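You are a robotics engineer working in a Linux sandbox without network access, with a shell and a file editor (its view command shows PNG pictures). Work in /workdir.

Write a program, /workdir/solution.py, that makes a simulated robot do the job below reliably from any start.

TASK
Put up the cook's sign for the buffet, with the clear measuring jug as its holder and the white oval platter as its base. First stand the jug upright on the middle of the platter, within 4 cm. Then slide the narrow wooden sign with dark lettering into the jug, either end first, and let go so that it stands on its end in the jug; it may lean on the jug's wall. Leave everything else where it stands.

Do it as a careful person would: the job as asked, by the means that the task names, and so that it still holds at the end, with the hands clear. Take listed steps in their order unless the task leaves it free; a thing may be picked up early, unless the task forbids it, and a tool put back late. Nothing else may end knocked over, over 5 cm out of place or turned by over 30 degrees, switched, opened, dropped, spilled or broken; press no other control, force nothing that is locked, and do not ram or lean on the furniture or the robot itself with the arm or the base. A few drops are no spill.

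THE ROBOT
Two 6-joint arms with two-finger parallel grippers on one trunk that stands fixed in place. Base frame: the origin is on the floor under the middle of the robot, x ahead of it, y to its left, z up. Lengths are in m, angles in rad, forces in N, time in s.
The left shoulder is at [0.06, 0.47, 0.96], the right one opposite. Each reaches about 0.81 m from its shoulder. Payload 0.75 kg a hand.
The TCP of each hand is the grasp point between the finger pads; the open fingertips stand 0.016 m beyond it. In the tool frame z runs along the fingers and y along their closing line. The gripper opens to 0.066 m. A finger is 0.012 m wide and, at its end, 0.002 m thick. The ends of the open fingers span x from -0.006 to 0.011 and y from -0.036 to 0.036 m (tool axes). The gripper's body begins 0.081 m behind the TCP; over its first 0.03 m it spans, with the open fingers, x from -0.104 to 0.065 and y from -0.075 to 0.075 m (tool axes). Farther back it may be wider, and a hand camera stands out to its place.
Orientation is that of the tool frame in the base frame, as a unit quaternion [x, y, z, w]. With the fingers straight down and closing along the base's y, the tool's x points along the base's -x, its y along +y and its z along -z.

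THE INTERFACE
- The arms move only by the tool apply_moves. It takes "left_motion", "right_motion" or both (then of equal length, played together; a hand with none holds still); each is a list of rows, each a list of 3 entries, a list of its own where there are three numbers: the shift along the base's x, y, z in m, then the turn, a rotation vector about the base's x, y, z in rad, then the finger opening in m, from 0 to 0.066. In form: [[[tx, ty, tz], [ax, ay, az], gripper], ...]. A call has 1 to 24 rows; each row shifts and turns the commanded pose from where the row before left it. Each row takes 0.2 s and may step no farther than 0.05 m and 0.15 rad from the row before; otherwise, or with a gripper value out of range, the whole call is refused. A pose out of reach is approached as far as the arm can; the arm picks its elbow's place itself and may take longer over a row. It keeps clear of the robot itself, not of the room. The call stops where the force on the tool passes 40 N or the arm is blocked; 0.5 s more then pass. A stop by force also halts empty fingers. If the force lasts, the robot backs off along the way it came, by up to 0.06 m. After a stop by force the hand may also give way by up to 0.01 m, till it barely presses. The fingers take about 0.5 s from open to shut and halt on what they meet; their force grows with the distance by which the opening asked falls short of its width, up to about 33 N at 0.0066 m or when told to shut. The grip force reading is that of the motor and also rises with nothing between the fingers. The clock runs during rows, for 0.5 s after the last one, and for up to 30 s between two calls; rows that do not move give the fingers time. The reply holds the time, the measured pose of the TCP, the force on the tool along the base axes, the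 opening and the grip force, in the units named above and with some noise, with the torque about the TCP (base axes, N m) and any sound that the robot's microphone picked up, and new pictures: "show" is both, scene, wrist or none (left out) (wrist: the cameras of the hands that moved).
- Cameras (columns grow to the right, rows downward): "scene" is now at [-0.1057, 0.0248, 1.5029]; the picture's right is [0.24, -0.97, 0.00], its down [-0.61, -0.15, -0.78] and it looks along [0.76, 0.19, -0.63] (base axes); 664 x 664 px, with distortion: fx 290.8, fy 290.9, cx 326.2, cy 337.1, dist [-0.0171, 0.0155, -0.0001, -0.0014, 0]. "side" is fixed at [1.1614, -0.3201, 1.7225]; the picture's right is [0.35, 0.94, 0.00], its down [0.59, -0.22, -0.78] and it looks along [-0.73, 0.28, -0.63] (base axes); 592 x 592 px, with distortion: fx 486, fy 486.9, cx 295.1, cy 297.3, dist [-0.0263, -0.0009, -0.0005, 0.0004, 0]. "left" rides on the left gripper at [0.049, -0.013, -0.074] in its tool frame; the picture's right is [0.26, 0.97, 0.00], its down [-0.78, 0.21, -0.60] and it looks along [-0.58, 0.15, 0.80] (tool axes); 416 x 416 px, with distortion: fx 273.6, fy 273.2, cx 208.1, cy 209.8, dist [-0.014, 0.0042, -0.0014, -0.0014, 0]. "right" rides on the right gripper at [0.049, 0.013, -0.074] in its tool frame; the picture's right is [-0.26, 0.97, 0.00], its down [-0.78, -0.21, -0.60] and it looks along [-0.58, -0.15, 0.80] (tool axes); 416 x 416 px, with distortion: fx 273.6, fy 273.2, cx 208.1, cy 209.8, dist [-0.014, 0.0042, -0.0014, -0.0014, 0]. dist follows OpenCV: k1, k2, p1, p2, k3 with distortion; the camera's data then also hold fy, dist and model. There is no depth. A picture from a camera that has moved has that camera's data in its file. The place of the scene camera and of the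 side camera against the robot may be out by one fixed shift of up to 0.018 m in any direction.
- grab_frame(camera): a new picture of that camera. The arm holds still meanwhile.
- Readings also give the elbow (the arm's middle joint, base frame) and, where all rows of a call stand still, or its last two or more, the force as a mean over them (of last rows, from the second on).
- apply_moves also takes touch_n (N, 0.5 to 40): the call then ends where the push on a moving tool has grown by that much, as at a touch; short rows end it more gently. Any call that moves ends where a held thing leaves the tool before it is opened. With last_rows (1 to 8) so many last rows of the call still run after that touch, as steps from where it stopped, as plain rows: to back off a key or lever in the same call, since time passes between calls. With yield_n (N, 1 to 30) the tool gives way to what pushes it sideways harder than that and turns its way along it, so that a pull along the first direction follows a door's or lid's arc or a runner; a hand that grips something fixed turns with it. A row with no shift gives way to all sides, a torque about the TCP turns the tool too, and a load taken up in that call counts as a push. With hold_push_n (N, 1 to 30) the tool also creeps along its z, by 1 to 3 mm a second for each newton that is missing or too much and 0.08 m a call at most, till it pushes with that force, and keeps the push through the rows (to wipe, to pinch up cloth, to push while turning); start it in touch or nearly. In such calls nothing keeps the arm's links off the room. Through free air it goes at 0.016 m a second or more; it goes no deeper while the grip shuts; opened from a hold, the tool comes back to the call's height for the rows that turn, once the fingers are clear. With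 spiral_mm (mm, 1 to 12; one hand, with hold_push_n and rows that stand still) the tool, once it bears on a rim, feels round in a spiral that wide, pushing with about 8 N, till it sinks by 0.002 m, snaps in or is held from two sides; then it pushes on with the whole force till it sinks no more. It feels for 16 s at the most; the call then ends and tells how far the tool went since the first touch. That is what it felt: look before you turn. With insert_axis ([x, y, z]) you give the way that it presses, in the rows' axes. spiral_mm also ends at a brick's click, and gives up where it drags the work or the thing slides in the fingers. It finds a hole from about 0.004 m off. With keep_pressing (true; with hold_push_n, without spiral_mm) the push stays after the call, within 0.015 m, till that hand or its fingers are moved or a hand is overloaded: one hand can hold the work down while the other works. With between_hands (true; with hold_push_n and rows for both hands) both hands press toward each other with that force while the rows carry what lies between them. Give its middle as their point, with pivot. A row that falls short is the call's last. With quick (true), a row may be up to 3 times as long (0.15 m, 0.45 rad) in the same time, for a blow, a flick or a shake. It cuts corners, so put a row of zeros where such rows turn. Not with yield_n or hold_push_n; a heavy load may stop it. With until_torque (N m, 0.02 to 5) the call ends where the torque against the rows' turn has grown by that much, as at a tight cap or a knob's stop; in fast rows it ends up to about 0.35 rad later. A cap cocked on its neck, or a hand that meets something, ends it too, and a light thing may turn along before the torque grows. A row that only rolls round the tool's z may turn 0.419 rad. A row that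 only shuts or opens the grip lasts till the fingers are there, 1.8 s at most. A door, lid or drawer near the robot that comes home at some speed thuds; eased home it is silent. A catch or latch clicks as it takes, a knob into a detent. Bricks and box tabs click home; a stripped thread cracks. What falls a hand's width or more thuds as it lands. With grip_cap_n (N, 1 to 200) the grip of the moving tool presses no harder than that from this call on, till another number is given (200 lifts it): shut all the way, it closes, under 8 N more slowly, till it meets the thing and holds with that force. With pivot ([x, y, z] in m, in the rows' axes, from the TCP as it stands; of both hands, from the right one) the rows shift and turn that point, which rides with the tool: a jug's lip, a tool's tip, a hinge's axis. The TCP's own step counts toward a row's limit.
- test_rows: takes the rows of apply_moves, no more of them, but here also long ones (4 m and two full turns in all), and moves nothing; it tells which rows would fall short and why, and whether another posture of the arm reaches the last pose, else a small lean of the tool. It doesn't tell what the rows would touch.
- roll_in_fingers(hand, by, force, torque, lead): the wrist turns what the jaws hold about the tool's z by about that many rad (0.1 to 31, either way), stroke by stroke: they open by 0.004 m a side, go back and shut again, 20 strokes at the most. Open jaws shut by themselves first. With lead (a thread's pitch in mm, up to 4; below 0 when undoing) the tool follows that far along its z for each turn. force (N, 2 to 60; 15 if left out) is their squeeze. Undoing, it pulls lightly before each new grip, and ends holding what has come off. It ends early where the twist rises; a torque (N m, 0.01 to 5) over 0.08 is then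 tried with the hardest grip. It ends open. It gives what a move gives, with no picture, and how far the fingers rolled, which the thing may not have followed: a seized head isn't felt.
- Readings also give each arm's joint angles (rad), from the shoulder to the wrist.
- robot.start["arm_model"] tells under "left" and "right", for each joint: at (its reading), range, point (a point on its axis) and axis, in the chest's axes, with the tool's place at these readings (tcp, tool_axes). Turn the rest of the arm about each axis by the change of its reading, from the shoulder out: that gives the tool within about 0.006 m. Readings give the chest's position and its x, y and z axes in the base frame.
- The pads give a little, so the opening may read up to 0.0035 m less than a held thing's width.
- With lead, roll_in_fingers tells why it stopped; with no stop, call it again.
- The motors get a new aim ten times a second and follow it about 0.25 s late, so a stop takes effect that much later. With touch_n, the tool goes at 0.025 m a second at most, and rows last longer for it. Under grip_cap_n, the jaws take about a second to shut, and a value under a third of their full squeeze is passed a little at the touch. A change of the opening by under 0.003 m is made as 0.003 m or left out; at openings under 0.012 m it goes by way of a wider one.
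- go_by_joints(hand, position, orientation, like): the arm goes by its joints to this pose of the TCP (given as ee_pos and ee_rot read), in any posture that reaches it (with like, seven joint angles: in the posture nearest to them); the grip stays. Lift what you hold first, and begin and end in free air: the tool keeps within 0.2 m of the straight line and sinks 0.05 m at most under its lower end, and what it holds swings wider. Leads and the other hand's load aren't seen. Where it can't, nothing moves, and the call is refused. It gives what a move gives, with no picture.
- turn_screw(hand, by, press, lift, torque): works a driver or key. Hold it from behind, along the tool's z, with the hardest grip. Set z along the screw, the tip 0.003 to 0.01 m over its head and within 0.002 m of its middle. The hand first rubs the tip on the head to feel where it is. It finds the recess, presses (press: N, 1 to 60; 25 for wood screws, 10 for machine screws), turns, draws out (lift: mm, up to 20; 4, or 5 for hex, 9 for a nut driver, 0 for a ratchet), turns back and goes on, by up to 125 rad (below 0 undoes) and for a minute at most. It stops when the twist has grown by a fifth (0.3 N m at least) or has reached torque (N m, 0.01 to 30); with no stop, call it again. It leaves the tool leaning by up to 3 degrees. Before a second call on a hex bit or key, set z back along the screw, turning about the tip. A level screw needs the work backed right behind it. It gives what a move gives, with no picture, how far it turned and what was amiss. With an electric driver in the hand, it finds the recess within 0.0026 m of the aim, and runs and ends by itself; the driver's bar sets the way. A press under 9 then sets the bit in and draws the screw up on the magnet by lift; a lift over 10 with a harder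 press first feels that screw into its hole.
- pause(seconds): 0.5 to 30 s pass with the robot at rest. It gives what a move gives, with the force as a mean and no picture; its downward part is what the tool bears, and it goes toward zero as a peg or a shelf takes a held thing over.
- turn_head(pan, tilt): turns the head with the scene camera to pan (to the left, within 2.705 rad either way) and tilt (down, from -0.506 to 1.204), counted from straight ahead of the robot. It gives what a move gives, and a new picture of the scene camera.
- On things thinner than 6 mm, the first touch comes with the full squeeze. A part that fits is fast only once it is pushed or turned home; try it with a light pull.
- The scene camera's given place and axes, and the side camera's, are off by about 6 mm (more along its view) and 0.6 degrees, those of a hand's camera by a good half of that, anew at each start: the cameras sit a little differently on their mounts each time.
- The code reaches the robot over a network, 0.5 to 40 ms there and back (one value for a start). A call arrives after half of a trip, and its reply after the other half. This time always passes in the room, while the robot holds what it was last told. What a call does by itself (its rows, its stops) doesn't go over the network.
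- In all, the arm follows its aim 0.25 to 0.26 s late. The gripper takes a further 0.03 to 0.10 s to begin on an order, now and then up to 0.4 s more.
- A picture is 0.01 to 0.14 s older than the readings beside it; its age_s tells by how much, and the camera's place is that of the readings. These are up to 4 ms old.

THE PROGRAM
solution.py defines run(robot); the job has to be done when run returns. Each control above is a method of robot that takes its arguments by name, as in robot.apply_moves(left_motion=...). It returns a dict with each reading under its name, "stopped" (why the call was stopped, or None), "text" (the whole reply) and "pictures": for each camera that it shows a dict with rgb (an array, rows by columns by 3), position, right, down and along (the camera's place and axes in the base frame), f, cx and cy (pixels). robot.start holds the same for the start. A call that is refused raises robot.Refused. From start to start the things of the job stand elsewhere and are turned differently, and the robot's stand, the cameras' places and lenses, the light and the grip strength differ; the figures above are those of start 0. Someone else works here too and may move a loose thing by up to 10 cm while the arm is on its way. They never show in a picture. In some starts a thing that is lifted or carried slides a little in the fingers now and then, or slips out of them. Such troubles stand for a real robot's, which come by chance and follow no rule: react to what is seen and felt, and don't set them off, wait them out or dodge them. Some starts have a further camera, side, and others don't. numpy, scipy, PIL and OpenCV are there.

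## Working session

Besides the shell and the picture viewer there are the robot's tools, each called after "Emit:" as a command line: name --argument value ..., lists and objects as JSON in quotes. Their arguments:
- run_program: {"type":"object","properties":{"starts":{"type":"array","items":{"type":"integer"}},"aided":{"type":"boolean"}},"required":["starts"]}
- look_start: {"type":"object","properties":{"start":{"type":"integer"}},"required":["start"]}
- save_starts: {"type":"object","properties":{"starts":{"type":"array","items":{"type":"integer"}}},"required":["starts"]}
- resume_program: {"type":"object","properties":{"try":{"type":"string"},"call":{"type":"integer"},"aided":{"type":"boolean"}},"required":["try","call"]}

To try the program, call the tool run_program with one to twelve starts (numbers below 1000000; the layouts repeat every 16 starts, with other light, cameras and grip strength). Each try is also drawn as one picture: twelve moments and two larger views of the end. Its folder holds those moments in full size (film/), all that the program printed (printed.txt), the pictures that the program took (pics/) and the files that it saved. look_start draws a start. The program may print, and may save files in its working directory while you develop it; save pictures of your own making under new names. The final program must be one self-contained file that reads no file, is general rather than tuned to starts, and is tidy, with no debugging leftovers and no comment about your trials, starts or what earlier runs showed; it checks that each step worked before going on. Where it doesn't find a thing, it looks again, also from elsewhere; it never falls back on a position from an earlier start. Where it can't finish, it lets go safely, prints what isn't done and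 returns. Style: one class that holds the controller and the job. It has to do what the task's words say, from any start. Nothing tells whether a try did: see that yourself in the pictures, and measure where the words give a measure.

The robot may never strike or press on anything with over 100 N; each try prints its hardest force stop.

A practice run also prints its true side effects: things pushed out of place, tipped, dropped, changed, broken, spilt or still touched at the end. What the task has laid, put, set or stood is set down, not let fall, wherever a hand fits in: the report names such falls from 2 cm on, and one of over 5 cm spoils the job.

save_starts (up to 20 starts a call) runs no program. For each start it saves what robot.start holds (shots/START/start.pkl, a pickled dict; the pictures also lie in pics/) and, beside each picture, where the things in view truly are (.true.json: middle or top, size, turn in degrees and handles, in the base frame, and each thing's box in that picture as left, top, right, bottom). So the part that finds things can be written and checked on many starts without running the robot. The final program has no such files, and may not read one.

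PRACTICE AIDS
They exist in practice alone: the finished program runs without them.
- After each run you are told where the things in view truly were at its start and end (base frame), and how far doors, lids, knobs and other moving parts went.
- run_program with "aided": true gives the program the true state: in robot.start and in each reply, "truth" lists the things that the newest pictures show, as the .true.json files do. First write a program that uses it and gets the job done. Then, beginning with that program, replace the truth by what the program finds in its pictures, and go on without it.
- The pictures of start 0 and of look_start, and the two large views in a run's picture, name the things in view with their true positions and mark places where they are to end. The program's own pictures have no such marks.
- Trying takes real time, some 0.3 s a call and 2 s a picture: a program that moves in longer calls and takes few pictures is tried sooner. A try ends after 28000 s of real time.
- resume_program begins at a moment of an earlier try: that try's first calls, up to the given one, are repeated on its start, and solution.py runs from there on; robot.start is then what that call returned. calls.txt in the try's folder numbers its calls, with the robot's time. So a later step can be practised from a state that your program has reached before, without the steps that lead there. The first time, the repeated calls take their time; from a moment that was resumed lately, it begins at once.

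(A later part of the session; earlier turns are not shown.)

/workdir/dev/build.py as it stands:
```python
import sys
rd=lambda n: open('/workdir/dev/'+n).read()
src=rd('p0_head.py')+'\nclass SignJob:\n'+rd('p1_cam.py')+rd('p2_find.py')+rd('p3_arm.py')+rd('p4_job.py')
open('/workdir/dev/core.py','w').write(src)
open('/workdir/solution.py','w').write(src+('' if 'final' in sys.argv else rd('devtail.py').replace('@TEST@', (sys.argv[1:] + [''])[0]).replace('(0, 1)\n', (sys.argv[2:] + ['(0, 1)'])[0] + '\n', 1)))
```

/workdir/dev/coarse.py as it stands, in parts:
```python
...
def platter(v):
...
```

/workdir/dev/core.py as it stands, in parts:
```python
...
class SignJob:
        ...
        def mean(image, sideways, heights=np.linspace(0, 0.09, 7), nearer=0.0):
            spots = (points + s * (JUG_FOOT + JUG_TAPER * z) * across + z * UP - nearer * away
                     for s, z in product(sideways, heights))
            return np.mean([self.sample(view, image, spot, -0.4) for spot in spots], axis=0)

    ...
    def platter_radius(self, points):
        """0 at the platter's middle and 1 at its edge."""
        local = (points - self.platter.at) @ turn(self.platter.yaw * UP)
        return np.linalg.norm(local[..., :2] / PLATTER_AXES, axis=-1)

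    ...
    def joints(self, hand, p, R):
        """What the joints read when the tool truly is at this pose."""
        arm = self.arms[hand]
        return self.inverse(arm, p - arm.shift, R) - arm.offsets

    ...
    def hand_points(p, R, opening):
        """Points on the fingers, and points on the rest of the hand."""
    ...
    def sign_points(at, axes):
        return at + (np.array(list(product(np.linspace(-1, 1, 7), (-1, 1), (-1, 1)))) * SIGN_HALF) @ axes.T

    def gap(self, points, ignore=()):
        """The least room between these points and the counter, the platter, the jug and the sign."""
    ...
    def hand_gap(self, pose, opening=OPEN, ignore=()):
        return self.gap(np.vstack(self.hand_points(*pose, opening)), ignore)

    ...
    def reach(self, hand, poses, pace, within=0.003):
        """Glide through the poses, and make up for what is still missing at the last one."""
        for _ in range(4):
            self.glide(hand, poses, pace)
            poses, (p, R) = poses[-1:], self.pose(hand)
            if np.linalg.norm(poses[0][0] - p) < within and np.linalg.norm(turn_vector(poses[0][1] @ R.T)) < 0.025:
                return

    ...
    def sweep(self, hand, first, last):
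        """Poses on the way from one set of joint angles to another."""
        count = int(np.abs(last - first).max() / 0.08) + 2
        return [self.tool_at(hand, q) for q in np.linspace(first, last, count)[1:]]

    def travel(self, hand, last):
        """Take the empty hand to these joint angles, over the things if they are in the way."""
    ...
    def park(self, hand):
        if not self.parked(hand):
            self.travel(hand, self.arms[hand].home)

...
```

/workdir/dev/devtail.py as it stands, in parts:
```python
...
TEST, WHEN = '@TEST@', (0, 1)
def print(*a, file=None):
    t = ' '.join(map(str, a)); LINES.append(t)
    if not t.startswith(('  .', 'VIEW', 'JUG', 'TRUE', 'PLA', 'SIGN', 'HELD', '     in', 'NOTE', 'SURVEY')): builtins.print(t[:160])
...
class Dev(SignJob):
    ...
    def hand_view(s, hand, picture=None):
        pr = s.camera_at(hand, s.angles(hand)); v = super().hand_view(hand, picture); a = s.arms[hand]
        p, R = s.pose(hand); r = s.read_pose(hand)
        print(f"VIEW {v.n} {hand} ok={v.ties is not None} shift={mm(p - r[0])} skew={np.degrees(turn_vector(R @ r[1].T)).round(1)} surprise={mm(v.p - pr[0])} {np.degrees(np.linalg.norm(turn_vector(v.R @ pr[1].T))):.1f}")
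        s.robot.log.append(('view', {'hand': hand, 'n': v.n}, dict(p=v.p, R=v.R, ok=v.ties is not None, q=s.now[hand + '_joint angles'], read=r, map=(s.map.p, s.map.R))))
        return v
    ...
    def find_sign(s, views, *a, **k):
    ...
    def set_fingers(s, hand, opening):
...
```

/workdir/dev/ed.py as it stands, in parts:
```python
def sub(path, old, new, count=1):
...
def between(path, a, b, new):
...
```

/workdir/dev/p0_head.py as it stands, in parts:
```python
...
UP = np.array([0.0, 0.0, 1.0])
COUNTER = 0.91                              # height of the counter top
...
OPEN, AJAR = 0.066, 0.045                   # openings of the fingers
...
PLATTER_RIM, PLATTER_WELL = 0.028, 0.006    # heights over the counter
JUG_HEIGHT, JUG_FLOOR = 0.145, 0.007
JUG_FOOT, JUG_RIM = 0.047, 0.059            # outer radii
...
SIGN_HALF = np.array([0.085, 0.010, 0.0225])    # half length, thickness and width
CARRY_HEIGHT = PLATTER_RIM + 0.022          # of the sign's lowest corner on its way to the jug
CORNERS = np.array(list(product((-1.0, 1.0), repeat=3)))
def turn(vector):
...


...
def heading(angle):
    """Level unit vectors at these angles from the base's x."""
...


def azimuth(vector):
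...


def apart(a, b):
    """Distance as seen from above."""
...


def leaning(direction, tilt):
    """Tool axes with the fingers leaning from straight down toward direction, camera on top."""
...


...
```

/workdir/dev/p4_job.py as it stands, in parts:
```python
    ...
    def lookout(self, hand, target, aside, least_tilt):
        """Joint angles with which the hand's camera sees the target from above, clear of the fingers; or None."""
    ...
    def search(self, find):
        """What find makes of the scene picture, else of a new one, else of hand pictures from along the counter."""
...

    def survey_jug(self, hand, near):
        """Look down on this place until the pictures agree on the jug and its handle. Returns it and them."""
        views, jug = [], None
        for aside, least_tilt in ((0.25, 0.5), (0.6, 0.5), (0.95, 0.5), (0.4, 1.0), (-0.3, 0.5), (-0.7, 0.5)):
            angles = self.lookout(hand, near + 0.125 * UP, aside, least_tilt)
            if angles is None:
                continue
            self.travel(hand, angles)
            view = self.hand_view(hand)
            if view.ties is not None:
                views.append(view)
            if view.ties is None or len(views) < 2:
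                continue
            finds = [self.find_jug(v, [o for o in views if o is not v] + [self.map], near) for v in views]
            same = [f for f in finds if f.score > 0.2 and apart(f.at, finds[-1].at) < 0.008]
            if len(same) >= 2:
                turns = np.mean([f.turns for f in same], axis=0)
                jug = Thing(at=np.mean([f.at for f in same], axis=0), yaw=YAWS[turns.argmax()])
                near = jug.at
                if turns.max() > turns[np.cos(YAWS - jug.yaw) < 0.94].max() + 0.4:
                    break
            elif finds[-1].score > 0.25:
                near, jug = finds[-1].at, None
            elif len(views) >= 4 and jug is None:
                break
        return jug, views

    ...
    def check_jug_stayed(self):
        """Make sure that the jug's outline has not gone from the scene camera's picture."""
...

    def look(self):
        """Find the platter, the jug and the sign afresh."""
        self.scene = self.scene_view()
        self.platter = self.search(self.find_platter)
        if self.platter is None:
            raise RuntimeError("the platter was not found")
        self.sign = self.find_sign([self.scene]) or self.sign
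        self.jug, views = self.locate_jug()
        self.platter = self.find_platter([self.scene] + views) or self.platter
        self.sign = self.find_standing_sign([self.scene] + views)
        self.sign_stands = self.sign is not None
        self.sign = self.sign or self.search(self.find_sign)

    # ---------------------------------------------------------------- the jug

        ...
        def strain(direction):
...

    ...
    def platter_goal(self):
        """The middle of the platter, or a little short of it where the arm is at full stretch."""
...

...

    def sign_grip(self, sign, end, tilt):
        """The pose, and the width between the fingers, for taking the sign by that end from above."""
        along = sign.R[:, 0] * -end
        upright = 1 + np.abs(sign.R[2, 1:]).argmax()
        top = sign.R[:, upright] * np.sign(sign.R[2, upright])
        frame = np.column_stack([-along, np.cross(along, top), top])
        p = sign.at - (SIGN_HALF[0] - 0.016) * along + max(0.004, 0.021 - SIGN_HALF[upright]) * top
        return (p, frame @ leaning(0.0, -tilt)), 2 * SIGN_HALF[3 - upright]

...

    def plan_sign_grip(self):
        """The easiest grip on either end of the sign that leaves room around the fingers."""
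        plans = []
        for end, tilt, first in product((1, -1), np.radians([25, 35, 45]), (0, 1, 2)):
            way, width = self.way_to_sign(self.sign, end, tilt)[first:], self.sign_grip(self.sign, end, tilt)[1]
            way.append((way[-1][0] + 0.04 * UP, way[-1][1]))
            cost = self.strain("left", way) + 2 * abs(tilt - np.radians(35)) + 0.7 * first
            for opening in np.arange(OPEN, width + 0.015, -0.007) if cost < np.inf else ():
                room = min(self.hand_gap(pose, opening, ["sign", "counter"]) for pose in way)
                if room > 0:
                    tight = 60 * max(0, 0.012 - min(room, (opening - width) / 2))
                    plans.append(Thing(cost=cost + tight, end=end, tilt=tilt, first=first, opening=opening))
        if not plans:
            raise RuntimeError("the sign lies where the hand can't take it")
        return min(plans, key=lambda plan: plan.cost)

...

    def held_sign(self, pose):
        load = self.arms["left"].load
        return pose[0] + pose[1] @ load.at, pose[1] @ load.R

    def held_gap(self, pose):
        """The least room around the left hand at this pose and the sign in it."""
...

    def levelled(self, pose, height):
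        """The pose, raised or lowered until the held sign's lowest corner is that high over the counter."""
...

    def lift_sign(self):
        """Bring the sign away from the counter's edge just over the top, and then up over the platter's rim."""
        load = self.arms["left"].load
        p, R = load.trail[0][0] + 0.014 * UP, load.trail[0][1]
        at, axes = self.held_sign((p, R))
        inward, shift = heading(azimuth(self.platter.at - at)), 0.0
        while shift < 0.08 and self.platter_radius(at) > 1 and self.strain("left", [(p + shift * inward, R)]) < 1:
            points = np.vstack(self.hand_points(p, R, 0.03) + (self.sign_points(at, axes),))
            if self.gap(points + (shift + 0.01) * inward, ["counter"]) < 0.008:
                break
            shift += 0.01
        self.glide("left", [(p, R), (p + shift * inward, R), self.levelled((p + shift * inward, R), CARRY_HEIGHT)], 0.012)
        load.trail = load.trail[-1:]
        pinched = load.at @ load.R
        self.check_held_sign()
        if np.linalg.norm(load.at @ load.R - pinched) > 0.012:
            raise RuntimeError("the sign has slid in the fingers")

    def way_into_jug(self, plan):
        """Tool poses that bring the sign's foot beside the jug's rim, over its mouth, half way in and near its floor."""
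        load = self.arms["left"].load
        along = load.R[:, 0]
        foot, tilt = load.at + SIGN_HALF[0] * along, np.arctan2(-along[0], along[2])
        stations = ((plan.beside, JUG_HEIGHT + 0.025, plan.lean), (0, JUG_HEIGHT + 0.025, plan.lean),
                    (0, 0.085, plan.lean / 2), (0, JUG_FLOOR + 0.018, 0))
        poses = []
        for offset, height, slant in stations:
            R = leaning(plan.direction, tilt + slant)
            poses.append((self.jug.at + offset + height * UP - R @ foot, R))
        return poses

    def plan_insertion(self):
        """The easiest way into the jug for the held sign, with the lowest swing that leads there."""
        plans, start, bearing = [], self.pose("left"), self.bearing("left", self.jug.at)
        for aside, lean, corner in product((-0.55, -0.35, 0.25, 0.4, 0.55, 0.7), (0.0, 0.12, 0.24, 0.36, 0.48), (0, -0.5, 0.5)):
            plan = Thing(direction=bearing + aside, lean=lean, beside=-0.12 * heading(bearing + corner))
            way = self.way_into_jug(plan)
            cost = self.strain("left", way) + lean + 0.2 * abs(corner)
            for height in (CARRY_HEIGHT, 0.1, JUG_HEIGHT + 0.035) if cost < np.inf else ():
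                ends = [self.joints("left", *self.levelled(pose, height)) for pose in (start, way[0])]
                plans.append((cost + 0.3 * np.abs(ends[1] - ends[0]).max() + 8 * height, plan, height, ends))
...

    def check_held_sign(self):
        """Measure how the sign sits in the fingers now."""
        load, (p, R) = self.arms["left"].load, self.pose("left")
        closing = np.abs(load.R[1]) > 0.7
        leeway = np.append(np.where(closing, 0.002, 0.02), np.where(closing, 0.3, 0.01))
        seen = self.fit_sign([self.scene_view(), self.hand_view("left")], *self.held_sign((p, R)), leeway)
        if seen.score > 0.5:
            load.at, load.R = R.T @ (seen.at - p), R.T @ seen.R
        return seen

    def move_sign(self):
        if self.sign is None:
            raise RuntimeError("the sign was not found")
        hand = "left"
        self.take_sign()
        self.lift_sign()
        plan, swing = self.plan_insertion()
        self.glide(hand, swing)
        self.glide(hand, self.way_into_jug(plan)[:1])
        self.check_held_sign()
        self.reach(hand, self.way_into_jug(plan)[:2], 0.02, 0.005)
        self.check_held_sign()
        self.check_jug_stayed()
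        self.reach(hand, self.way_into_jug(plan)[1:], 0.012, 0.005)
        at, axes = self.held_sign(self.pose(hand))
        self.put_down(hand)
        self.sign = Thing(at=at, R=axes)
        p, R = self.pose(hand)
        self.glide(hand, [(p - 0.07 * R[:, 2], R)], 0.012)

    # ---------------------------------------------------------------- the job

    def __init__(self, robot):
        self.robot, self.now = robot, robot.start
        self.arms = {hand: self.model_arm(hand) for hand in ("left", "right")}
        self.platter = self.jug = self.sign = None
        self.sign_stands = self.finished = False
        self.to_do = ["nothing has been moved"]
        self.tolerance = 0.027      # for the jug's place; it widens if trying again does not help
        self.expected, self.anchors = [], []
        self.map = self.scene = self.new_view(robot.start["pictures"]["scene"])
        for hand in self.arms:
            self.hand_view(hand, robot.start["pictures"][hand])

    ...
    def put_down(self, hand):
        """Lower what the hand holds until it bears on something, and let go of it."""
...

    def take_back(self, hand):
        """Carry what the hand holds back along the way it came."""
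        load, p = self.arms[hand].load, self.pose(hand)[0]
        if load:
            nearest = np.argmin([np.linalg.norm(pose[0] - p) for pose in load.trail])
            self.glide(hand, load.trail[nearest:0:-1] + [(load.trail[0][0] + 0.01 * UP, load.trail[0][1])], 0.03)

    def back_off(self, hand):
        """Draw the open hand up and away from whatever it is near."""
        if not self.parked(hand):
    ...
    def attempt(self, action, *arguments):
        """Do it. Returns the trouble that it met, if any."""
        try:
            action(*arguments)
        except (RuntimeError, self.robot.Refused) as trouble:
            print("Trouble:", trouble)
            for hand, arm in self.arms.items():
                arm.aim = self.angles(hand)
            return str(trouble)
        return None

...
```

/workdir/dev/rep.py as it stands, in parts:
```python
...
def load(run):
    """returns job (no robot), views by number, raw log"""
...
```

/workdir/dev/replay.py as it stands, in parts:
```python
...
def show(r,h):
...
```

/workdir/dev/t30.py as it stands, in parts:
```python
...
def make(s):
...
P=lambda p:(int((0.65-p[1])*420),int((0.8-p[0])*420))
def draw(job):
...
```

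Emit:
resume_program --try "016_start117" --call 42 --aided true

```text
start 117: the program ran to its end; ended at 72 s after 7 calls; force stops 0; side effects: measuring jug is still touched; picture: runs/018_start117/film.png
truly, at the start (base frame, m): measuring jug middle [0.406, -0.117, 0.982], turned -117.0 degrees; serving platter middle [0.578, 0.336, 0.924], turned 97.0 degrees; wooden sign middle [0.358, 0.196, 0.932], turned -62.0 degrees; dial middle [0.62, -0.46, 0.958], turned to 0.0 degrees (shut 0.0, open 355.0); kitchen timer middle [0.62, -0.46, 0.927], turned -105.0 degrees
truly, at the end (base frame, m): measuring jug middle [0.497, 0.087, 1.018], turned -81.0 degrees; serving platter middle [0.578, 0.336, 0.924], turned 97.0 degrees; wooden sign middle [0.358, 0.196, 0.932], turned -62.0 degrees; tongs lock ring middle [0.773, -0.024, 0.929], slid to -0.0 (shut 0.0, open 0.013); dial middle [0.62, -0.46, 0.958], turned to 0.0 degrees (shut 0.0, open 355.0); kitchen timer middle [0.62, -0.46, 0.927], turned -105.0 degrees; top linen unit drawer middle [0.555, -0.184, 0.78], slid to 0.0 (shut 0.0, open 0.495); sauce bowl middle [0.64, -0.25, 0.933], turned -90.0 degrees; pan unit drawer middle [0.556, 0.42, 0.786], slid to 0.0 (shut 0.0, open 0.495)
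truly, parts that move: dial turns from 0 (shut) to 355 (open) degrees: 0 at the start, 0 to 0 on the way, 0 at the end; top linen unit drawer slides from 0 (shut) to 495 (open) mm: 0 at the start, 0 to 0 on the way, 0 at the end; tongs lock ring slides from 0 (shut) to 13 (open) mm: -0 at the start, -0 to -0 on the way, -0 at the end; pan unit drawer slides from 0 (shut) to 495 (open) mm: 0 at the start, 0 to 0 on the way, 0 at the end
lift [0.296, -0.0283, 1.0416] 0.0059 32.5 [0.349, -0.033, 0.996] -101.0 4
more [0.2969, -0.0275, 1.0695] 0.0059 32.7 [0.35, -0.033, 1.025] -101.0 4
wait [0.2971, -0.0277, 1.0715] 0.0059 33.0 [0.35, -0.033, 1.027] -101.0 4
leg [0.4465, 0.0804, 1.0641] 0.0046 33.4 [0.5, 0.087, 1.017] -81.0 7
wait [0.4463, 0.0808, 1.0642] 0.0046 32.8 [0.5, 0.087, 1.017] -81.0 7
back [0.3006, -0.0314, 1.0689] 0.0046 33.3 [0.354, -0.04, 1.023] -99.0 7
leg [0.4438, 0.0807, 1.0646] 0.0046 32.9 [0.497, 0.087, 1.018] -81.0 7
```

```bash
cd /workdir && python3 - <<'E'
import pickle
log=[e for e in pickle.load(open('runs/016_start119/log.pkl','rb')) if e[0] not in('view','find_jug','start')]
for i in (32,33,35,39):
    print([t for t in log[i][2]['truth'] if t['name']=='measuring jug'], log[i][2]['left_ee_pos'], log[i][2]['left_ee_rot'])
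E
ls dev dev/old dev/old/*; grep -n "TAPER\|taper" dev/old/*/p4_job.py | head
```

```text
[{'name': 'measuring jug', 'centre': [0.488, 0.073, 0.982], 'size': [0.173, 0.12, 0.145], 'yaw': 33.0, 'tilt': 0, 'foot_top_z': [0.91, 1.055], 'handles': [[0.556, 0.116, 0.99]]}] [0.4766, 0.1252, 1.0248] [0.976, 0.031, 0.213, -0.025]
[{'name': 'measuring jug', 'centre': [0.49, 0.076, 0.983], 'size': [0.173, 0.12, 0.145], 'yaw': 34.0, 'tilt': 1, 'foot_top_z': [0.91, 1.056], 'handles': [[0.556, 0.121, 0.99]]}] [0.4776, 0.1252, 1.0215] [0.976, 0.03, 0.214, -0.025]
[{'name': 'measuring jug', 'centre': [0.517, 0.105, 0.994], 'size': [0.173, 0.12, 0.145], 'yaw': 39.0, 'tilt': 6, 'foot_top_z': [0.912, 1.077], 'handles': [[0.579, 0.155, 1.01]]}] [0.4971, 0.1511, 1.0343] [0.976, 0.037, 0.212, -0.027]
[{'name': 'measuring jug', 'centre': [0.564, 0.183, 1.034], 'size': [0.173, 0.12, 0.145], 'yaw': 43.0, 'tilt': 10, 'foot_top_z': [0.944, 1.123], 'handles': [[0.621, 0.237, 1.055]]}] [0.5369, 0.2268, 1.0738] [0.975, 0.056, 0.212, -0.03]
dev/old/devtail.py
dev/old/p0_head.py
dev/old/p1_cam.py
dev/old/p2_find.py
dev/old/p3_arm.py
dev/old/p4_job.py

dev:
build.py
coarse.py
core.py
devtail.py
ds.py
ds_slim.pkl
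ed.py
exp_rows.json
kin.py
mech.py
mkds.py
moved.py
offline.py
old
p0_head.py
p1_cam.py
p2_find.py
p3_arm.py
p4_job.py
rep.py
replay.py
show.sh
t1.py
t10.py
t11.py
t12.py
t13.py
t14.py
t15.py
t16.py
t17.py
t18.py
t19.py
t2.py
t20.py
t21.py
t22.py
t23.py
t24.py
t25.py
t26.py
t27.py
t28.py
t29.py
t3.py
t30.py
t31.py
t32.py
t33.py
t34.py
t35.py
t36.py
t4.py
t5.py
t6.py
t7.py
t8.py
t9.py
vis.py

dev/old:
devtail.py
p0_head.py
p1_cam.py
p2_find.py
p3_arm.py
p4_job.py
v2
v3

dev/old/v2:
devtail.py
p0_head.py
p1_cam.py
p2_find.py
p3_arm.py
p4_job.py

dev/old/v3:
devtail.py
p0_head.py
p1_cam.py
p2_find.py
p3_arm.py
p4_job.py
```

```bash
cd /workdir && cat dev/t31.py dev/ed.py; grep -h "Trouble: the sign\|^SIGN \[.*\] at" runs/015_start1*/full.txt | grep -A2 Trouble | grep "^SIGN \[[0-9]*, " | cut -c1-150 | head -20
```

```text
# offline plan of the sign's path on true layouts
from t30 import *
ims=[]
for s in range(16):
    job=make(s); t=time.time()
    job.jug=Thing(at=job.platter_goal(),yaw=job.jug.yaw+0.3); im=draw(job)
    cv2.circle(im,P(job.jug.at),int(JUG_RIM*420),(255,0,0)); cv2.line(im,P(job.jug.at),P(job.jug.at+0.1*heading(job.jug.yaw)),(255,0,0))
    plan=job.plan_sign_grip(); grip,width=job.sign_grip(job.sign,plan.end,plan.tilt); p,R=grip
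    job.arms['left'].load=Thing(name='sign',trail=[grip],at=R.T@(job.sign.at-p)*(1,0,1),R=R.T@job.sign.R*(-plan.end,-plan.end,1)); job.sign=None
    cur=[grip]; path=[]
    def glide(hand,poses,pace=0): cur[0]=poses[-1]; path.extend(poses)
    job.glide=glide; job.check_held_sign=lambda:None; job.pose=lambda h:cur[0]
    job.lift_sign(); shift=apart(path[1][0],path[0][0])
    pl,swing=job.plan_insertion(); path+=swing
    for pose in path:
        at,ax=job.held_sign(pose); cv2.line(im,P(at-0.085*ax[:,0]),P(at+0.085*ax[:,0]),(0,0,255),1,cv2.LINE_AA); cv2.circle(im,P(pose[0]),2,(0,0,0),-1)
    qs=np.array([job.joints('left',*p) for p in swing])
    print(s,f"end {plan.end} tilt {np.degrees(plan.tilt):.0f} shift {shift:.2f} aside {pl.direction-job.bearing('left',job.jug.at):.2f} lean {pl.lean} h {job.sign_points(*job.held_sign(swing[3]))[:,2].min()-COUNTER:.3f} n {len(swing)} strain {job.strain('left',swing):.2f} maxstep {np.abs(np.diff(qs,axis=0)).max():.2f} minq4 {qs[:,4].min():.2f} {time.time()-t:.1f}s",flush=True)
    cv2.putText(im,str(s),(3,14),0,0.5,(0,0,0),1); ims.append(im)
cv2.imwrite('/workdir/lay.png',np.vstack([np.hstack(ims[i:i+4]) for i in range(0,16,4)]))
def sub(path, old, new, count=1):
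    s=open(path).read(); assert old in s, (path, old[:60]); open(path,'w').write(s.replace(old,new,count))
def between(path, a, b, new):
    s=open(path).read(); i=s.index(a); j=s.index(b,i) if b else len(s); open(path,'w').write(s[:i]+new+s[j:])
```

```bash
cd /workdir && sed -n 1,32p dev/t30.py; python3 - <<'E'
import pickle
st=pickle.load(open('/workdir/shots/0/start.pkl','rb'))
print(st['arm_model']['left']['range'], 'stopped' in st)
E
for r in runs/015_start1*; do grep -A14 "^INJECT" $r/full.txt | grep "^TRUE" | tail -1 | sed -E 's/.*sign/sign/' ; done
```

```text
# offline plan of the jug's route on true layouts
import sys,json,glob,pickle; sys.path.insert(0,'/workdir/dev')
from rep import *
import time
def make(s):
    st=pickle.load(open(f'/workdir/shots/{s}/start.pkl','rb'))
    job=SignJob.__new__(SignJob); job.robot=Rob(); job.robot.start=job.now=st
    job.arms={h:job.model_arm(h) for h in ('left','right')}
    job.map=job.scene=job.new_view(st['pictures']['scene'])
    th={o['name']:o for f in glob.glob(f'/workdir/shots/{s}/pics/*.true.json') for o in json.load(open(f))['things']}
    p,j,g=th['serving platter'],th['measuring jug'],th['wooden sign']; y=np.radians(j['yaw'])
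    job.platter=Thing(at=np.array(p['centre'][:2]+[COUNTER+PLATTER_WELL]),yaw=np.radians(p['yaw']))
    job.jug=Thing(at=np.array(j['centre'][:2]+[COUNTER])-0.015*heading(y),yaw=y)
    job.sign=Thing(at=np.array(g['centre']),R=turn(np.radians(g['yaw'])*UP)); job.expected=[]
    return job
P=lambda p:(int((0.65-p[1])*420),int((0.8-p[0])*420))
def draw(job):
    im=np.full((250,400,3),255,np.uint8)
    cv2.polylines(im,[np.array([P(job.platter.at+turn(job.platter.yaw*UP)@(np.append(PLATTER_AXES,0)*heading(a))) for a in np.linspace(0,6.28,40)])],True,(130,130,130),1,cv2.LINE_AA)
    cv2.fillConvexPoly(im,cv2.convexHull(np.array([P(p) for p in job.sign_points(job.sign.at,job.sign.R)])),(0,140,0))
    cv2.rectangle(im,(0,0),(399,249),(0,0,0)); return im
if __name__=='__main__':
  ims=[]
  for s in range(16):
    job=make(s); im=draw(job); txt=[]; t=time.time()
    for rnd in range(3):
        plan=job.choose_jug_move(); arm=job.arms[plan.hand]; legs=[]
        def take(plan): arm.load=Thing(name='jug',trail=[],at=job.jug.at,direction=plan.direction,handle=job.jug.yaw-plan.direction)
        def glide(hand,poses,pace=0):
            if pace!=0.025: return
            legs.append((len(poses),min(job.joints(hand,*p)[2]-arm.straight for p in poses)))
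            for p,R in poses:
[[-3.05433, 3.05433], [-1.81514, 1.22173], [0.0, 0.0], [0.03491, 3.10669], [-3.05433, 3.05433], [-1.8326, 2.19911], [-3.05433, 3.05433]] True
sign [0.549, 0.397, 1.0] yaw=65.0 tilt=90 z=0.92
sign [0.525, 0.258, 0.96] yaw=68.0 tilt=0 z=0.938
sign [0.345, 0.146, 0.932] yaw=-88.0 tilt=0 z=0.91
sign [0.656, 0.389, 1.004] yaw=-135.0 tilt=90 z=0.92
sign [0.393, 0.233, 0.92] yaw=-75.0 tilt=90 z=0.91
sign [0.488, 0.473, 0.92] yaw=33.0 tilt=90 z=0.91
```

```bash
cd /workdir/dev && mkdir -p old/v4 && cp p*.py devtail.py old/v4/ && python3 - <<'E'
from ed import *
f='p4_job.py'
between(f,'    def sign_grip(self','    def held_sign(self','''    def sign_grip(self, plan):
        """The pose, and the width between the fingers, for taking the sign from above as planned."""
        sign = self.sign
        along = sign.R[:, 0] * -plan.end
        upright = 1 + np.abs(sign.R[2, 1:]).argmax()
        top = sign.R[:, upright] * np.sign(sign.R[2, upright])
        frame = np.column_stack([-along, np.cross(along, top), top])
        p = sign.at - plan.station * along + max(0.004, 0.021 - SIGN_HALF[upright]) * top
        return (p, frame @ leaning(0.0, -plan.tilt)), 2 * SIGN_HALF[3 - upright]

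    def way_to_sign(self, plan):
        (p, R), _ = self.sign_grip(plan)
        return [(p - back * R[:, 2] + up * UP, R) for back, up in ((0.1, 0.04), (0.06, 0.015), (0.02, 0.025), (0, 0))]

    def plan_sign_grip(self, tilts, stations):
        """The easiest grip with room around the fingers, at these tilts and distances from the sign's middle; or None."""
        plans = []
        for end, tilt, station, first in product((1, -1), tilts, stations, (0, 1, 2)):
            plan = Thing(end=end, tilt=tilt, station=station, first=first)
            way, width = self.way_to_sign(plan)[first:], self.sign_grip(plan)[1]
            way.append((way[-1][0] + 0.04 * UP, way[-1][1]))
            cost = self.strain("left", way) + 2 * abs(tilt - np.mean(tilts)) + 5 * abs(station) + 0.7 * first
            for opening in np.arange(OPEN, width + 0.012, -0.007) if cost < np.inf else ():
                room = min(self.hand_gap(pose, opening, ["sign", "counter"]) for pose in way)
                if room > 0:
                    tight = 60 * max(0, 0.012 - min(room, (opening - width) / 2))
                    plans.append(Thing(cost=cost + tight, opening=opening, **vars(plan)))
        return min(plans, key=lambda plan: plan.cost, default=None)

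    def watch_sign(self, views):
        """Add a picture of the left hand to these views, and place the sign by what they all show."""
        views.append(self.hand_view("left"))
        seen = self.find_sign(views)
        if seen is None or apart(seen.at, self.sign.at) > 0.03:
            raise RuntimeError("the sign is no longer where it was")
        if seen.R[:, 0] @ self.sign.R[:, 0] < 0:
            seen.R = seen.R * (-1, -1, 1)
        self.sign = seen

    def take_sign(self):
        """Grip the sign by an end, as the jug needs it, or failing that anywhere. True if it is by an end."""
        hand, views = "left", [self.scene]
        self.park("right")
        angles = self.lookout(hand, self.sign.at + 0.05 * UP, 0.25, 0.5)
        if angles is not None:
            self.travel(hand, angles)
            self.watch_sign(views)
        by_end = self.plan_sign_grip(np.radians([25, 35, 45]), [SIGN_END])
        plan = by_end or self.plan_sign_grip(np.radians([-40, -20, 0, 20, 40]), np.linspace(-1.1, 1.1, 7) * SIGN_END)
        if plan is None:
            raise RuntimeError("the sign lies where the hand can't take it")
        self.travel(hand, self.joints(hand, *self.way_to_sign(plan)[plan.first]))
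        self.arms[hand].opening = plan.opening
        for stage in range(max(1, plan.first), 3):
            self.reach(hand, [self.way_to_sign(plan)[stage]], 0.015, 0.004)
            self.watch_sign(views)
        grip, width = self.sign_grip(plan)
        self.reach(hand, [grip], 0.01)
        if abs(self.set_fingers(hand, 0.0) - width + 0.001) > 0.005:
            raise RuntimeError("the fingers did not get the sign")
        p, R = self.pose(hand)
        self.arms[hand].load = Thing(name="sign", least_opening=width - 0.008, trail=[grip],
                                     at=R.T @ (self.sign.at - p) * (1, 0, 1),
                                     R=grip[1].T @ self.sign.R * (-plan.end, -plan.end, 1))
        self.sign = None
        return by_end is not None

''')
between(f,'    def lift_sign(self','    def check_held_sign(self','''    def lift_sign(self):
        """Bring the sign away from the counter's edge, then up over the platter's rim. True unless it has slid."""
        load = self.arms["left"].load
        p, R = load.trail[0][0] + 0.014 * UP, load.trail[0][1]
        at, axes = self.held_sign((p, R))
        inward, shift = heading(azimuth(self.platter.at - at)), 0.0
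        while shift < 0.08 and self.platter_radius(at) > 1 and self.strain("left", [(p + shift * inward, R)]) < 1:
            points = np.vstack(self.hand_points(p, R, 0.03) + (self.sign_points(at, axes),))
            if self.gap(points + (shift + 0.01) * inward, ["counter"]) < 0.008:
                break
            shift += 0.01
        low = p + shift * inward, R
        self.glide("left", [(p, R), low, self.levelled(low, CARRY_HEIGHT)], 0.012)
        load.trail = load.trail[-1:]
        pinched = load.at @ load.R
        self.check_held_sign()
        return np.linalg.norm(load.at @ load.R - pinched) < 0.012

    def swing_sign(self, plans):
        """Swing the held sign, as low as may be, to the pose of the easiest of these plans. Returns that plan."""
        start, choices = self.pose("left"), []
        for plan, height in product(plans, (CARRY_HEIGHT, 0.1, JUG_HEIGHT + 0.035)):
            if plan.cost < np.inf:
                ends = [self.joints("left", *self.levelled(pose, height)) for pose in (start, plan.pose)]
                choices.append((plan.cost + 0.3 * np.abs(ends[1] - ends[0]).max() + 8 * height, plan, height, ends))
        wanted = min(0.015, self.held_gap(start) - 0.003)
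        for _, plan, height, ends in sorted(choices, key=lambda choice: choice[0]):
            swing = [self.levelled(pose, height) for pose in [start] + self.sweep("left", *ends)]
            last = [(p, plan.pose[1]) for p in np.linspace(swing[-1][0], plan.pose[0], 5)]
            if all(self.held_gap(pose) > wanted for pose in swing + last) and self.strain("left", last) < np.inf:
                self.glide("left", swing)
                self.glide("left", [plan.pose])
                return plan
        raise RuntimeError("there is no free way for the sign")

    def hanging_tilt(self):
        """How far the left hand has to lean for the sign in it to hang straight down."""
        along = self.arms["left"].load.R[:, 0]
        return np.arctan2(-along[0], along[2])

    def lay_sign_back(self):
        """Bring the held sign level, and just over the counter, where it lay at first."""
        plans, home = [], self.sign_home
        for flip, askew, aside in product((0, np.pi), (0, -0.3, 0.3), (0, -0.03, 0.03)):
            R = leaning(azimuth(home.R[:, 0]) + flip + askew, self.hanging_tilt() - np.pi / 2)
            pose = self.levelled((home.at + (0, aside, 0) - R @ self.arms["left"].load.at, R), 0.018)
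            plans.append(Thing(pose=pose, cost=self.strain("left", [pose]) + abs(askew) + 10 * abs(aside)))
        self.swing_sign(plans)

    def way_into_jug(self, plan):
        """Tool poses that bring the sign's foot beside the jug's rim, over its mouth, half way in and near its floor."""
        load = self.arms["left"].load
        foot = load.at + SIGN_HALF[0] * load.R[:, 0]
        stations = ((plan.beside, JUG_HEIGHT + 0.025, plan.lean), (0, JUG_HEIGHT + 0.025, plan.lean),
                    (0, 0.085, plan.lean / 2), (0, JUG_FLOOR + 0.018, 0))
        poses = []
        for offset, height, slant in stations:
            R = leaning(plan.direction, self.hanging_tilt() + slant)
            poses.append((self.jug.at + offset + height * UP - R @ foot, R))
        return poses

    def insert_sign(self):
        """Bring the held sign upright into the jug, with its foot just over the jug's floor."""
        plans, bearing = [], self.bearing("left", self.jug.at)
        for aside, lean, corner in product((-0.55, -0.35, 0.25, 0.4, 0.55, 0.7), np.arange(0, 0.5, 0.12), (0, -0.5, 0.5)):
            plan = Thing(direction=bearing + aside, lean=lean, beside=-0.12 * heading(bearing + corner))
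            way = self.way_into_jug(plan)
            plans.append(Thing(pose=way[0], cost=self.strain("left", way) + lean + 0.2 * abs(corner), **vars(plan)))
        plan = self.swing_sign(plans)
        self.check_held_sign()
        self.reach("left", self.way_into_jug(plan)[:2], 0.02, 0.005)
        self.check_held_sign()
        self.check_jug_stayed()
        self.reach("left", self.way_into_jug(plan)[1:], 0.012, 0.005)

''')
between(f,'    def move_sign(self','    # ---------------------------------------------------------------- the job','''    def move_sign(self):
        """Stand the sign in the jug; but lay it back for another grip if it isn't held well for that."""
        if self.sign is None:
            raise RuntimeError("the sign was not found")
        by_end = self.take_sign()
        if self.lift_sign() and by_end:
            self.insert_sign()
        else:
            self.lay_sign_back()
        at, axes = self.held_sign(self.pose("left"))
        self.put_down("left")
        self.sign = Thing(at=at, R=axes)
        p, R = self.pose("left")
        self.glide("left", [(p - 0.07 * R[:, 2], R)], 0.012)

''')
sub(f,'''        self.sign = self.sign or self.search(self.find_sign)
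''','''        self.sign = self.sign or self.search(self.find_sign)
        self.sign_home = self.sign_home or self.sign
''')
sub(f,'self.platter = self.jug = self.sign = None','self.platter = self.jug = self.sign = self.sign_home = None')
sub(f,'''load.trail[0][1])], 0.03)
''','''load.trail[0][1])], 0.03)
            if load.name == "sign":
                self.lay_sign_back()
''')
sub(f,'''                arm.aim = self.angles(hand)
''','''                if self.now["stopped"] or np.abs(arm.aim - self.angles(hand)).max() > 0.07:     # a move was cut short
                    arm.aim = self.angles(hand)
''')
sub('p0_head.py','CARRY_HEIGHT =','SIGN_END = SIGN_HALF[0] - 0.016             # how far from its middle the sign is gripped\nCARRY_HEIGHT =')
d='devtail.py'
between(d,'    def plan_sign_grip','    def survey_jug','''    def plan_sign_grip(s, tilts, *a, **k):
        p = super().plan_sign_grip(tilts, *a, **k)
        if TEST == 'any' and len(tilts) == 3 and not s.injected: s.injected, p = True, None
        print("PLAN grip", p and f"cost={p.cost:.2f} end={p.end} tilt={np.degrees(p.tilt):.0f} station={p.station:.3f} open={p.opening:.3f} first={p.first}"); return p
    def swing_sign(s, plans):
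        p = super().swing_sign(plans); print("PLAN swing", hasattr(p, 'lean') and f"aside={p.direction - s.bearing('left', s.jug.at):.2f} lean={p.lean}"); return p
    def lay_sign_back(s):
        print('LAY BACK'); super().lay_sign_back()
''')
E
python3 build.py && cat > t37.py <<'E'
# which resting poses of a dropped sign can be taken?
from t30 import *
from scipy.optimize import linprog
rng=np.random.default_rng(1); res={}; ims=[]
def settle(job,xy,yaw,flat):
    half=SIGN_HALF[[0,2,1]] if flat else SIGN_HALF
    u=np.array(list(product(np.linspace(-1,1,15),np.linspace(-1,1,3))))*half[:2]
    pts=np.column_stack([u,0*u[:,0]])@turn(yaw*UP).T+np.append(xy,0)
    h=np.interp(job.platter_radius(pts),(0.6,0.97,1.0,1.001),(PLATTER_WELL,PLATTER_RIM,PLATTER_RIM,0))
    r=linprog([1,0,0],A_ub=-np.column_stack([np.ones(len(u)),u]),b_ub=-h,bounds=[(None,None)]*3)
    if not r.success or abs(r.x[2])>(0.45 if flat else 0.25) or abs(r.x[1])>0.4: return None
    R=turn(yaw*UP)@turn([np.arctan(r.x[2]),-np.arctan(r.x[1]),0]); at=np.append(xy,COUNTER+r.x[0])+half[2]*R[:,2]
    return Thing(at=at,R=R@turn([np.pi/2,0,0]) if flat else R)
for s in range(16):
    job=make(s); home=job.sign_home=job.sign
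    job.jug=Thing(at=job.platter_goal(),yaw=job.jug.yaw+0.3); im=draw(job)
    cv2.circle(im,P(job.jug.at),int(JUG_RIM*420),(255,0,0)); cv2.line(im,P(job.jug.at),P(job.jug.at+0.1*heading(job.jug.yaw)),(255,0,0))
    n=0
    while n<14:
        t=rng.uniform(0,1); xy=(home.at*(1-t)+t*(job.jug.at-0.1*heading(job.bearing('left',job.jug.at))))[:2]+rng.normal(0,0.04,2)
        flat=rng.random()<0.7; sg=settle(job,xy,rng.uniform(0,np.pi),flat); job.sign=None
        if sg is None or job.gap(job.sign_points(sg.at,sg.R),['counter','platter'])<0: continue
        n+=1; job.sign=sg; t0=time.time()
        plan=job.plan_sign_grip(np.radians([25,35,45]),[SIGN_END]); kind='end'
        if plan is None: plan=job.plan_sign_grip(np.radians([-40,-20,0,20,40]),np.linspace(-1.1,1.1,7)*SIGN_END); kind='any' if plan else 'none'
        if plan:
            grip,width=job.sign_grip(plan); p,R=grip
            job.arms['left'].load=Thing(name='sign',trail=[grip],at=R.T@(sg.at-p)*(1,0,1),R=R.T@sg.R*(-plan.end,-plan.end,1)); job.sign=None
            cur=[grip]
            def glide(hand,poses,*a): cur[0]=poses[-1]
            job.glide=job.reach=glide; job.check_held_sign=job.check_jug_stayed=lambda:None; job.pose=lambda h:cur[0]
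            job.lift_sign()
            try: job.insert_sign() if kind=='end' else job.lay_sign_back()
            except RuntimeError: kind+=' noway'
        res[kind]=res.get(kind,0)+1
        if kind!='end':
            print(s,kind,'flat' if flat else 'edge',sg.at.round(3),f'{time.time()-t0:.1f}s',plan and (round(np.degrees(plan.tilt)),round(plan.station,3),round(plan.cost,1)),flush=True)
            cv2.polylines(im,[cv2.convexHull(np.array([P(p) for p in job.sign_points(sg.at,sg.R)]))],True,{'any':(0,160,255),'none':(0,0,255)}.get(kind,(255,0,255)),1,cv2.LINE_AA)
    cv2.putText(im,str(s),(3,14),0,0.5,(0,0,0),1); ims.append(im)
print(res); cv2.imwrite('/workdir/lay.png',np.vstack([np.hstack(ims[i:i+4]) for i in range(0,16,4)]))
E
cd /workdir; rm -f lay.png; python3 dev/t37.py
```

```text
1 none flat [0.53  0.277 0.944] 0.1s None
3 any flat [0.536 0.081 0.92 ] 0.1s (40, np.float64(0.0), np.float64(1.9))
8 any edge [0.452 0.166 0.932] 0.4s (20, np.float64(0.0), np.float64(0.8))
8 none flat [0.529 0.217 0.939] 0.1s None
10 none flat [0.556 0.226 0.941] 0.0s None
13 any flat [0.369 0.109 0.92 ] 0.2s (20, np.float64(-0.076), np.float64(1.2))
{'end': 218, 'none': 3, 'any': 3}
```

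```bash
cd /workdir/dev && python3 - <<'E'
from ed import *
sub('p4_job.py','''                room = min(self.hand_gap(pose, opening, ["sign", "counter"]) for pose in way)
''','''                fingers, body = (np.vstack(part) for part in zip(*(self.hand_points(*pose, opening) for pose in way)))
                room = min(self.gap(fingers, ["sign", "counter"]), self.gap(body))
''')
E
python3 build.py any; cd ..; python3 dev/t37.py
```

```text
1 none flat [0.53  0.277 0.944] 0.1s None
3 any flat [0.536 0.081 0.92 ] 0.1s (40, np.float64(0.0), np.float64(1.9))
8 any edge [0.452 0.166 0.932] 0.4s (20, np.float64(0.0), np.float64(0.8))
8 none flat [0.529 0.217 0.939] 0.1s None
10 none flat [0.556 0.226 0.941] 0.0s None
13 any flat [0.369 0.109 0.92 ] 0.2s (20, np.float64(-0.076), np.float64(1.2))
{'end': 218, 'none': 3, 'any': 3}
```

Emit:
run_program --starts '[116,127,114,121]' --aided true

```text
start 116: the program ran to its end; ended at 229 s after 165 calls; force stops 0; side effects: none; picture: runs/019_start116/film.png
truly, at the start (base frame, m): measuring jug middle [0.55, -0.008, 0.982], turned 66.0 degrees; serving platter middle [0.551, 0.352, 0.924], turned 100.0 degrees; wooden sign middle [0.359, 0.186, 0.932], turned 89.0 degrees; dial middle [0.62, -0.46, 0.958], turned to 0.0 degrees (shut 0.0, open 355.0); kitchen timer middle [0.62, -0.46, 0.927], turned -105.0 degrees
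truly, at the end (base frame, m): measuring jug middle [0.551, 0.352, 0.989], turned 114.0 degrees; serving platter middle [0.551, 0.352, 0.924], turned 100.0 degrees; wooden sign middle [0.553, 0.339, 1.005], turned 122.0 degrees; dial middle [0.62, -0.46, 0.958], turned to 0.0 degrees (shut 0.0, open 355.0); kitchen timer middle [0.62, -0.46, 0.927], turned -105.0 degrees
truly, parts that move: dial turns from 0 (shut) to 355 (open) degrees: 0 at the start, 0 to 0 on the way, 0 at the end; ketchup bottle flip lid turns from 0 (shut) to 150 (open) degrees: -0 at the start, -0 to -0 on the way, -0 at the end; top linen unit drawer slides from 0 (shut) to 495 (open) mm: 0 at the start, 0 to 0 on the way, 0 at the end; tongs lock ring slides from 0 (shut) to 13 (open) mm: -0 at the start, -0 to -0 on the way, -0 at the end; heat dial turns from 0 (shut) to 220 (open) degrees: 40 at the start, 40 to 40 on the way, 40 at the end; second linen unit drawer slides from 0 (shut) to 495 (open) mm: 0 at the start, 0 to 0 on the way, 0 at the end; pan unit drawer slides from 0 (shut) to 495 (open) mm: 0 at the start, 0 to 0 on the way, 0 at the end
CHOSE right [ 0.36 -0.01  0.91] 40
CHOSE left [0.556 0.352 0.916] 27
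CHOSE left [0.556 0.348 0.916] 27
LAY BACK
Done.
cpu 43.31132980500001

start 127: the program ran to its end; ended at 278 s after 189 calls; force stops 0; side effects: none; picture: runs/019_start127/film.png
truly, at the start (base frame, m): measuring jug middle [0.382, -0.151, 0.982], turned 107.0 degrees; serving platter middle [0.555, 0.303, 0.924], turned -92.0 degrees; wooden sign middle [0.312, 0.176, 0.932], turned -70.0 degrees; dial middle [0.57, -0.51, 0.958], turned to 0.0 degrees (shut 0.0, open 355.0); kitchen timer middle [0.57, -0.51, 0.927], turned -105.0 degrees; sauce bowl middle [0.59, -0.3, 0.933], turned -90.0 degrees; sauce spoon middle [0.61, -0.4, 0.919], turned 3.0 degrees; green tomato slice middle [0.6, 0.659, 0.92], turned 98.0 degrees; pan unit drawer middle [0.506, 0.37, 0.786], slid to 0.0 (shut 0.0, open 0.495)
truly, at the end (base frame, m): measuring jug middle [0.56, 0.305, 0.989], turned 108.0 degrees; serving platter middle [0.555, 0.303, 0.924], turned -92.0 degrees; wooden sign middle [0.563, 0.295, 1.005], turned -69.0 degrees; dial middle [0.57, -0.51, 0.958], turned to 0.0 degrees (shut 0.0, open 355.0); kitchen timer middle [0.57, -0.51, 0.927], turned -105.0 degrees; sauce bowl middle [0.59, -0.3, 0.933], turned -90.0 degrees; sauce spoon middle [0.61, -0.4, 0.919], turned 3.0 degrees; green tomato slice middle [0.6, 0.659, 0.92], turned 98.0 degrees; pan unit drawer middle [0.506, 0.37, 0.786], slid to 0.0 (shut 0.0, open 0.495)
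truly, parts that move: dial turns from 0 (shut) to 355 (open) degrees: 0 at the start, 0 to 0 on the way, 0 at the end; pan unit drawer slides from 0 (shut) to 495 (open) mm: 0 at the start, 0 to 0 on the way, 0 at the end; ketchup bottle flip lid turns from 0 (shut) to 150 (open) degrees: -0 at the start, -0 to -0 on the way, -0 at the end; top linen unit drawer slides from 0 (shut) to 495 (open) mm: 0 at the start, 0 to 0 on the way, 0 at the end; tongs lock ring slides from 0 (shut) to 13 (open) mm: -0 at the start, -0 to -0 on the way, -0 at the end; second linen unit drawer slides from 0 (shut) to 495 (open) mm: 0 at the start, 0 to 0 on the way, 0 at the end; heat dial turns from 0 (shut) to 220 (open) degrees: 40 at the start, 40 to 40 on the way, 40 at the end
CHOSE right [ 0.31 -0.04  0.91] 27
CHOSE left [0.556 0.312 0.916] 27
CHOSE left [0.556 0.308 0.916] 27
CHOSE left [0.556 0.308 0.916] 27
LAY BACK
Done.
cpu 54.153132229

start 114: the program ran to its end; ended at 277 s after 186 calls; force stops 0; side effects: none; picture: runs/019_start114/film.png
truly, at the start (base frame, m): measuring jug middle [0.535, -0.098, 0.982], turned -111.0 degrees; serving platter middle [0.52, 0.22, 0.924], turned -90.0 degrees; wooden sign middle [0.294, 0.249, 0.932], turned -118.0 degrees; dial middle [0.57, -0.51, 0.958], turned to 0.0 degrees (shut 0.0, open 355.0); kitchen timer middle [0.57, -0.51, 0.927], turned -105.0 degrees; sauce bowl middle [0.59, -0.3, 0.933], turned -90.0 degrees; sauce spoon middle [0.61, -0.4, 0.919], turned 3.0 degrees; green tomato slice middle [0.6, 0.659, 0.92], turned 98.0 degrees; pan unit drawer middle [0.506, 0.37, 0.786], slid to 0.0 (shut 0.0, open 0.495)
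truly, at the end (base frame, m): measuring jug middle [0.525, 0.209, 0.989], turned -57.0 degrees; serving platter middle [0.52, 0.22, 0.924], turned -90.0 degrees; wooden sign middle [0.517, 0.226, 1.005], turned 140.0 degrees; dial middle [0.57, -0.51, 0.958], turned to 0.0 degrees (shut 0.0, open 355.0); kitchen timer middle [0.57, -0.51, 0.927], turned -105.0 degrees; sauce bowl middle [0.59, -0.3, 0.933], turned -90.0 degrees; sauce spoon middle [0.61, -0.4, 0.919], turned 3.0 degrees; green tomato slice middle [0.6, 0.659, 0.92], turned 98.0 degrees; pan unit drawer middle [0.506, 0.37, 0.786], slid to 0.0 (shut 0.0, open 0.495)
truly, parts that move: dial turns from 0 (shut) to 355 (open) degrees: 0 at the start, 0 to 0 on the way, 0 at the end; pan unit drawer slides from 0 (shut) to 495 (open) mm: 0 at the start, 0 to 0 on the way, 0 at the end; ketchup bottle flip lid turns from 0 (shut) to 150 (open) degrees: -0 at the start, -0 to -0 on the way, -0 at the end; top linen unit drawer slides from 0 (shut) to 495 (open) mm: 0 at the start, 0 to 0 on the way, 0 at the end; tongs lock ring slides from 0 (shut) to 13 (open) mm: -0 at the start, -0 to -0 on the way, -0 at the end; heat dial turns from 0 (shut) to 220 (open) degrees: 40 at the start, 40 to 40 on the way, 40 at the end
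CHOSE right [0.4  0.02 0.91] 31
CHOSE left [0.524 0.216 0.916] 27
CHOSE left [0.524 0.216 0.916] 27
LAY BACK
LAY BACK
Done.
cpu 59.285291634000004

start 121: the program ran to its end; ended at 245 s after 177 calls; force stops 0; side effects: none; picture: runs/019_start121/film.png
truly, at the start (base frame, m): measuring jug middle [0.423, -0.077, 0.982], turned 123.0 degrees; serving platter middle [0.546, 0.401, 0.924], turned 95.0 degrees; wooden sign middle [0.36, 0.297, 0.932], turned 101.0 degrees; dial middle [0.62, -0.36, 0.958], turned to 0.0 degrees (shut 0.0, open 355.0); kitchen timer middle [0.62, -0.36, 0.927], turned -105.0 degrees
truly, at the end (base frame, m): measuring jug middle [0.555, 0.394, 0.989], turned 109.0 degrees; serving platter middle [0.546, 0.401, 0.924], turned 95.0 degrees; wooden sign middle [0.56, 0.383, 1.005], turned 106.0 degrees; dial middle [0.62, -0.36, 0.958], turned to 0.0 degrees (shut 0.0, open 355.0); kitchen timer middle [0.62, -0.36, 0.927], turned -105.0 degrees
truly, parts that move: dial turns from 0 (shut) to 355 (open) degrees: 0 at the start, 0 to 0 on the way, 0 at the end; top linen unit drawer slides from 0 (shut) to 495 (open) mm: 0 at the start, 0 to 0 on the way, 0 at the end; ketchup bottle flip lid turns from 0 (shut) to 150 (open) degrees: -0 at the start, -0 to -0 on the way, -0 at the end; tongs lock ring slides from 0 (shut) to 13 (open) mm: -0 at the start, -0 to -0 on the way, -0 at the end; pan unit drawer slides from 0 (shut) to 495 (open) mm: 0 at the start, 0 to 0 on the way, 0 at the end; heat dial turns from 0 (shut) to 220 (open) degrees: 40 at the start, 40 to 40 on the way, 40 at the end
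CHOSE right [0.38 0.   0.91] 27
Trouble: the jug is no longer where it was
CHOSE right [ 0.36 -0.01  0.91] 27
CHOSE left [0.548 0.408 0.916] 27
CHOSE left [0.544 0.404 0.916] 27
LAY BACK
Done.
cpu 42.418938857
```

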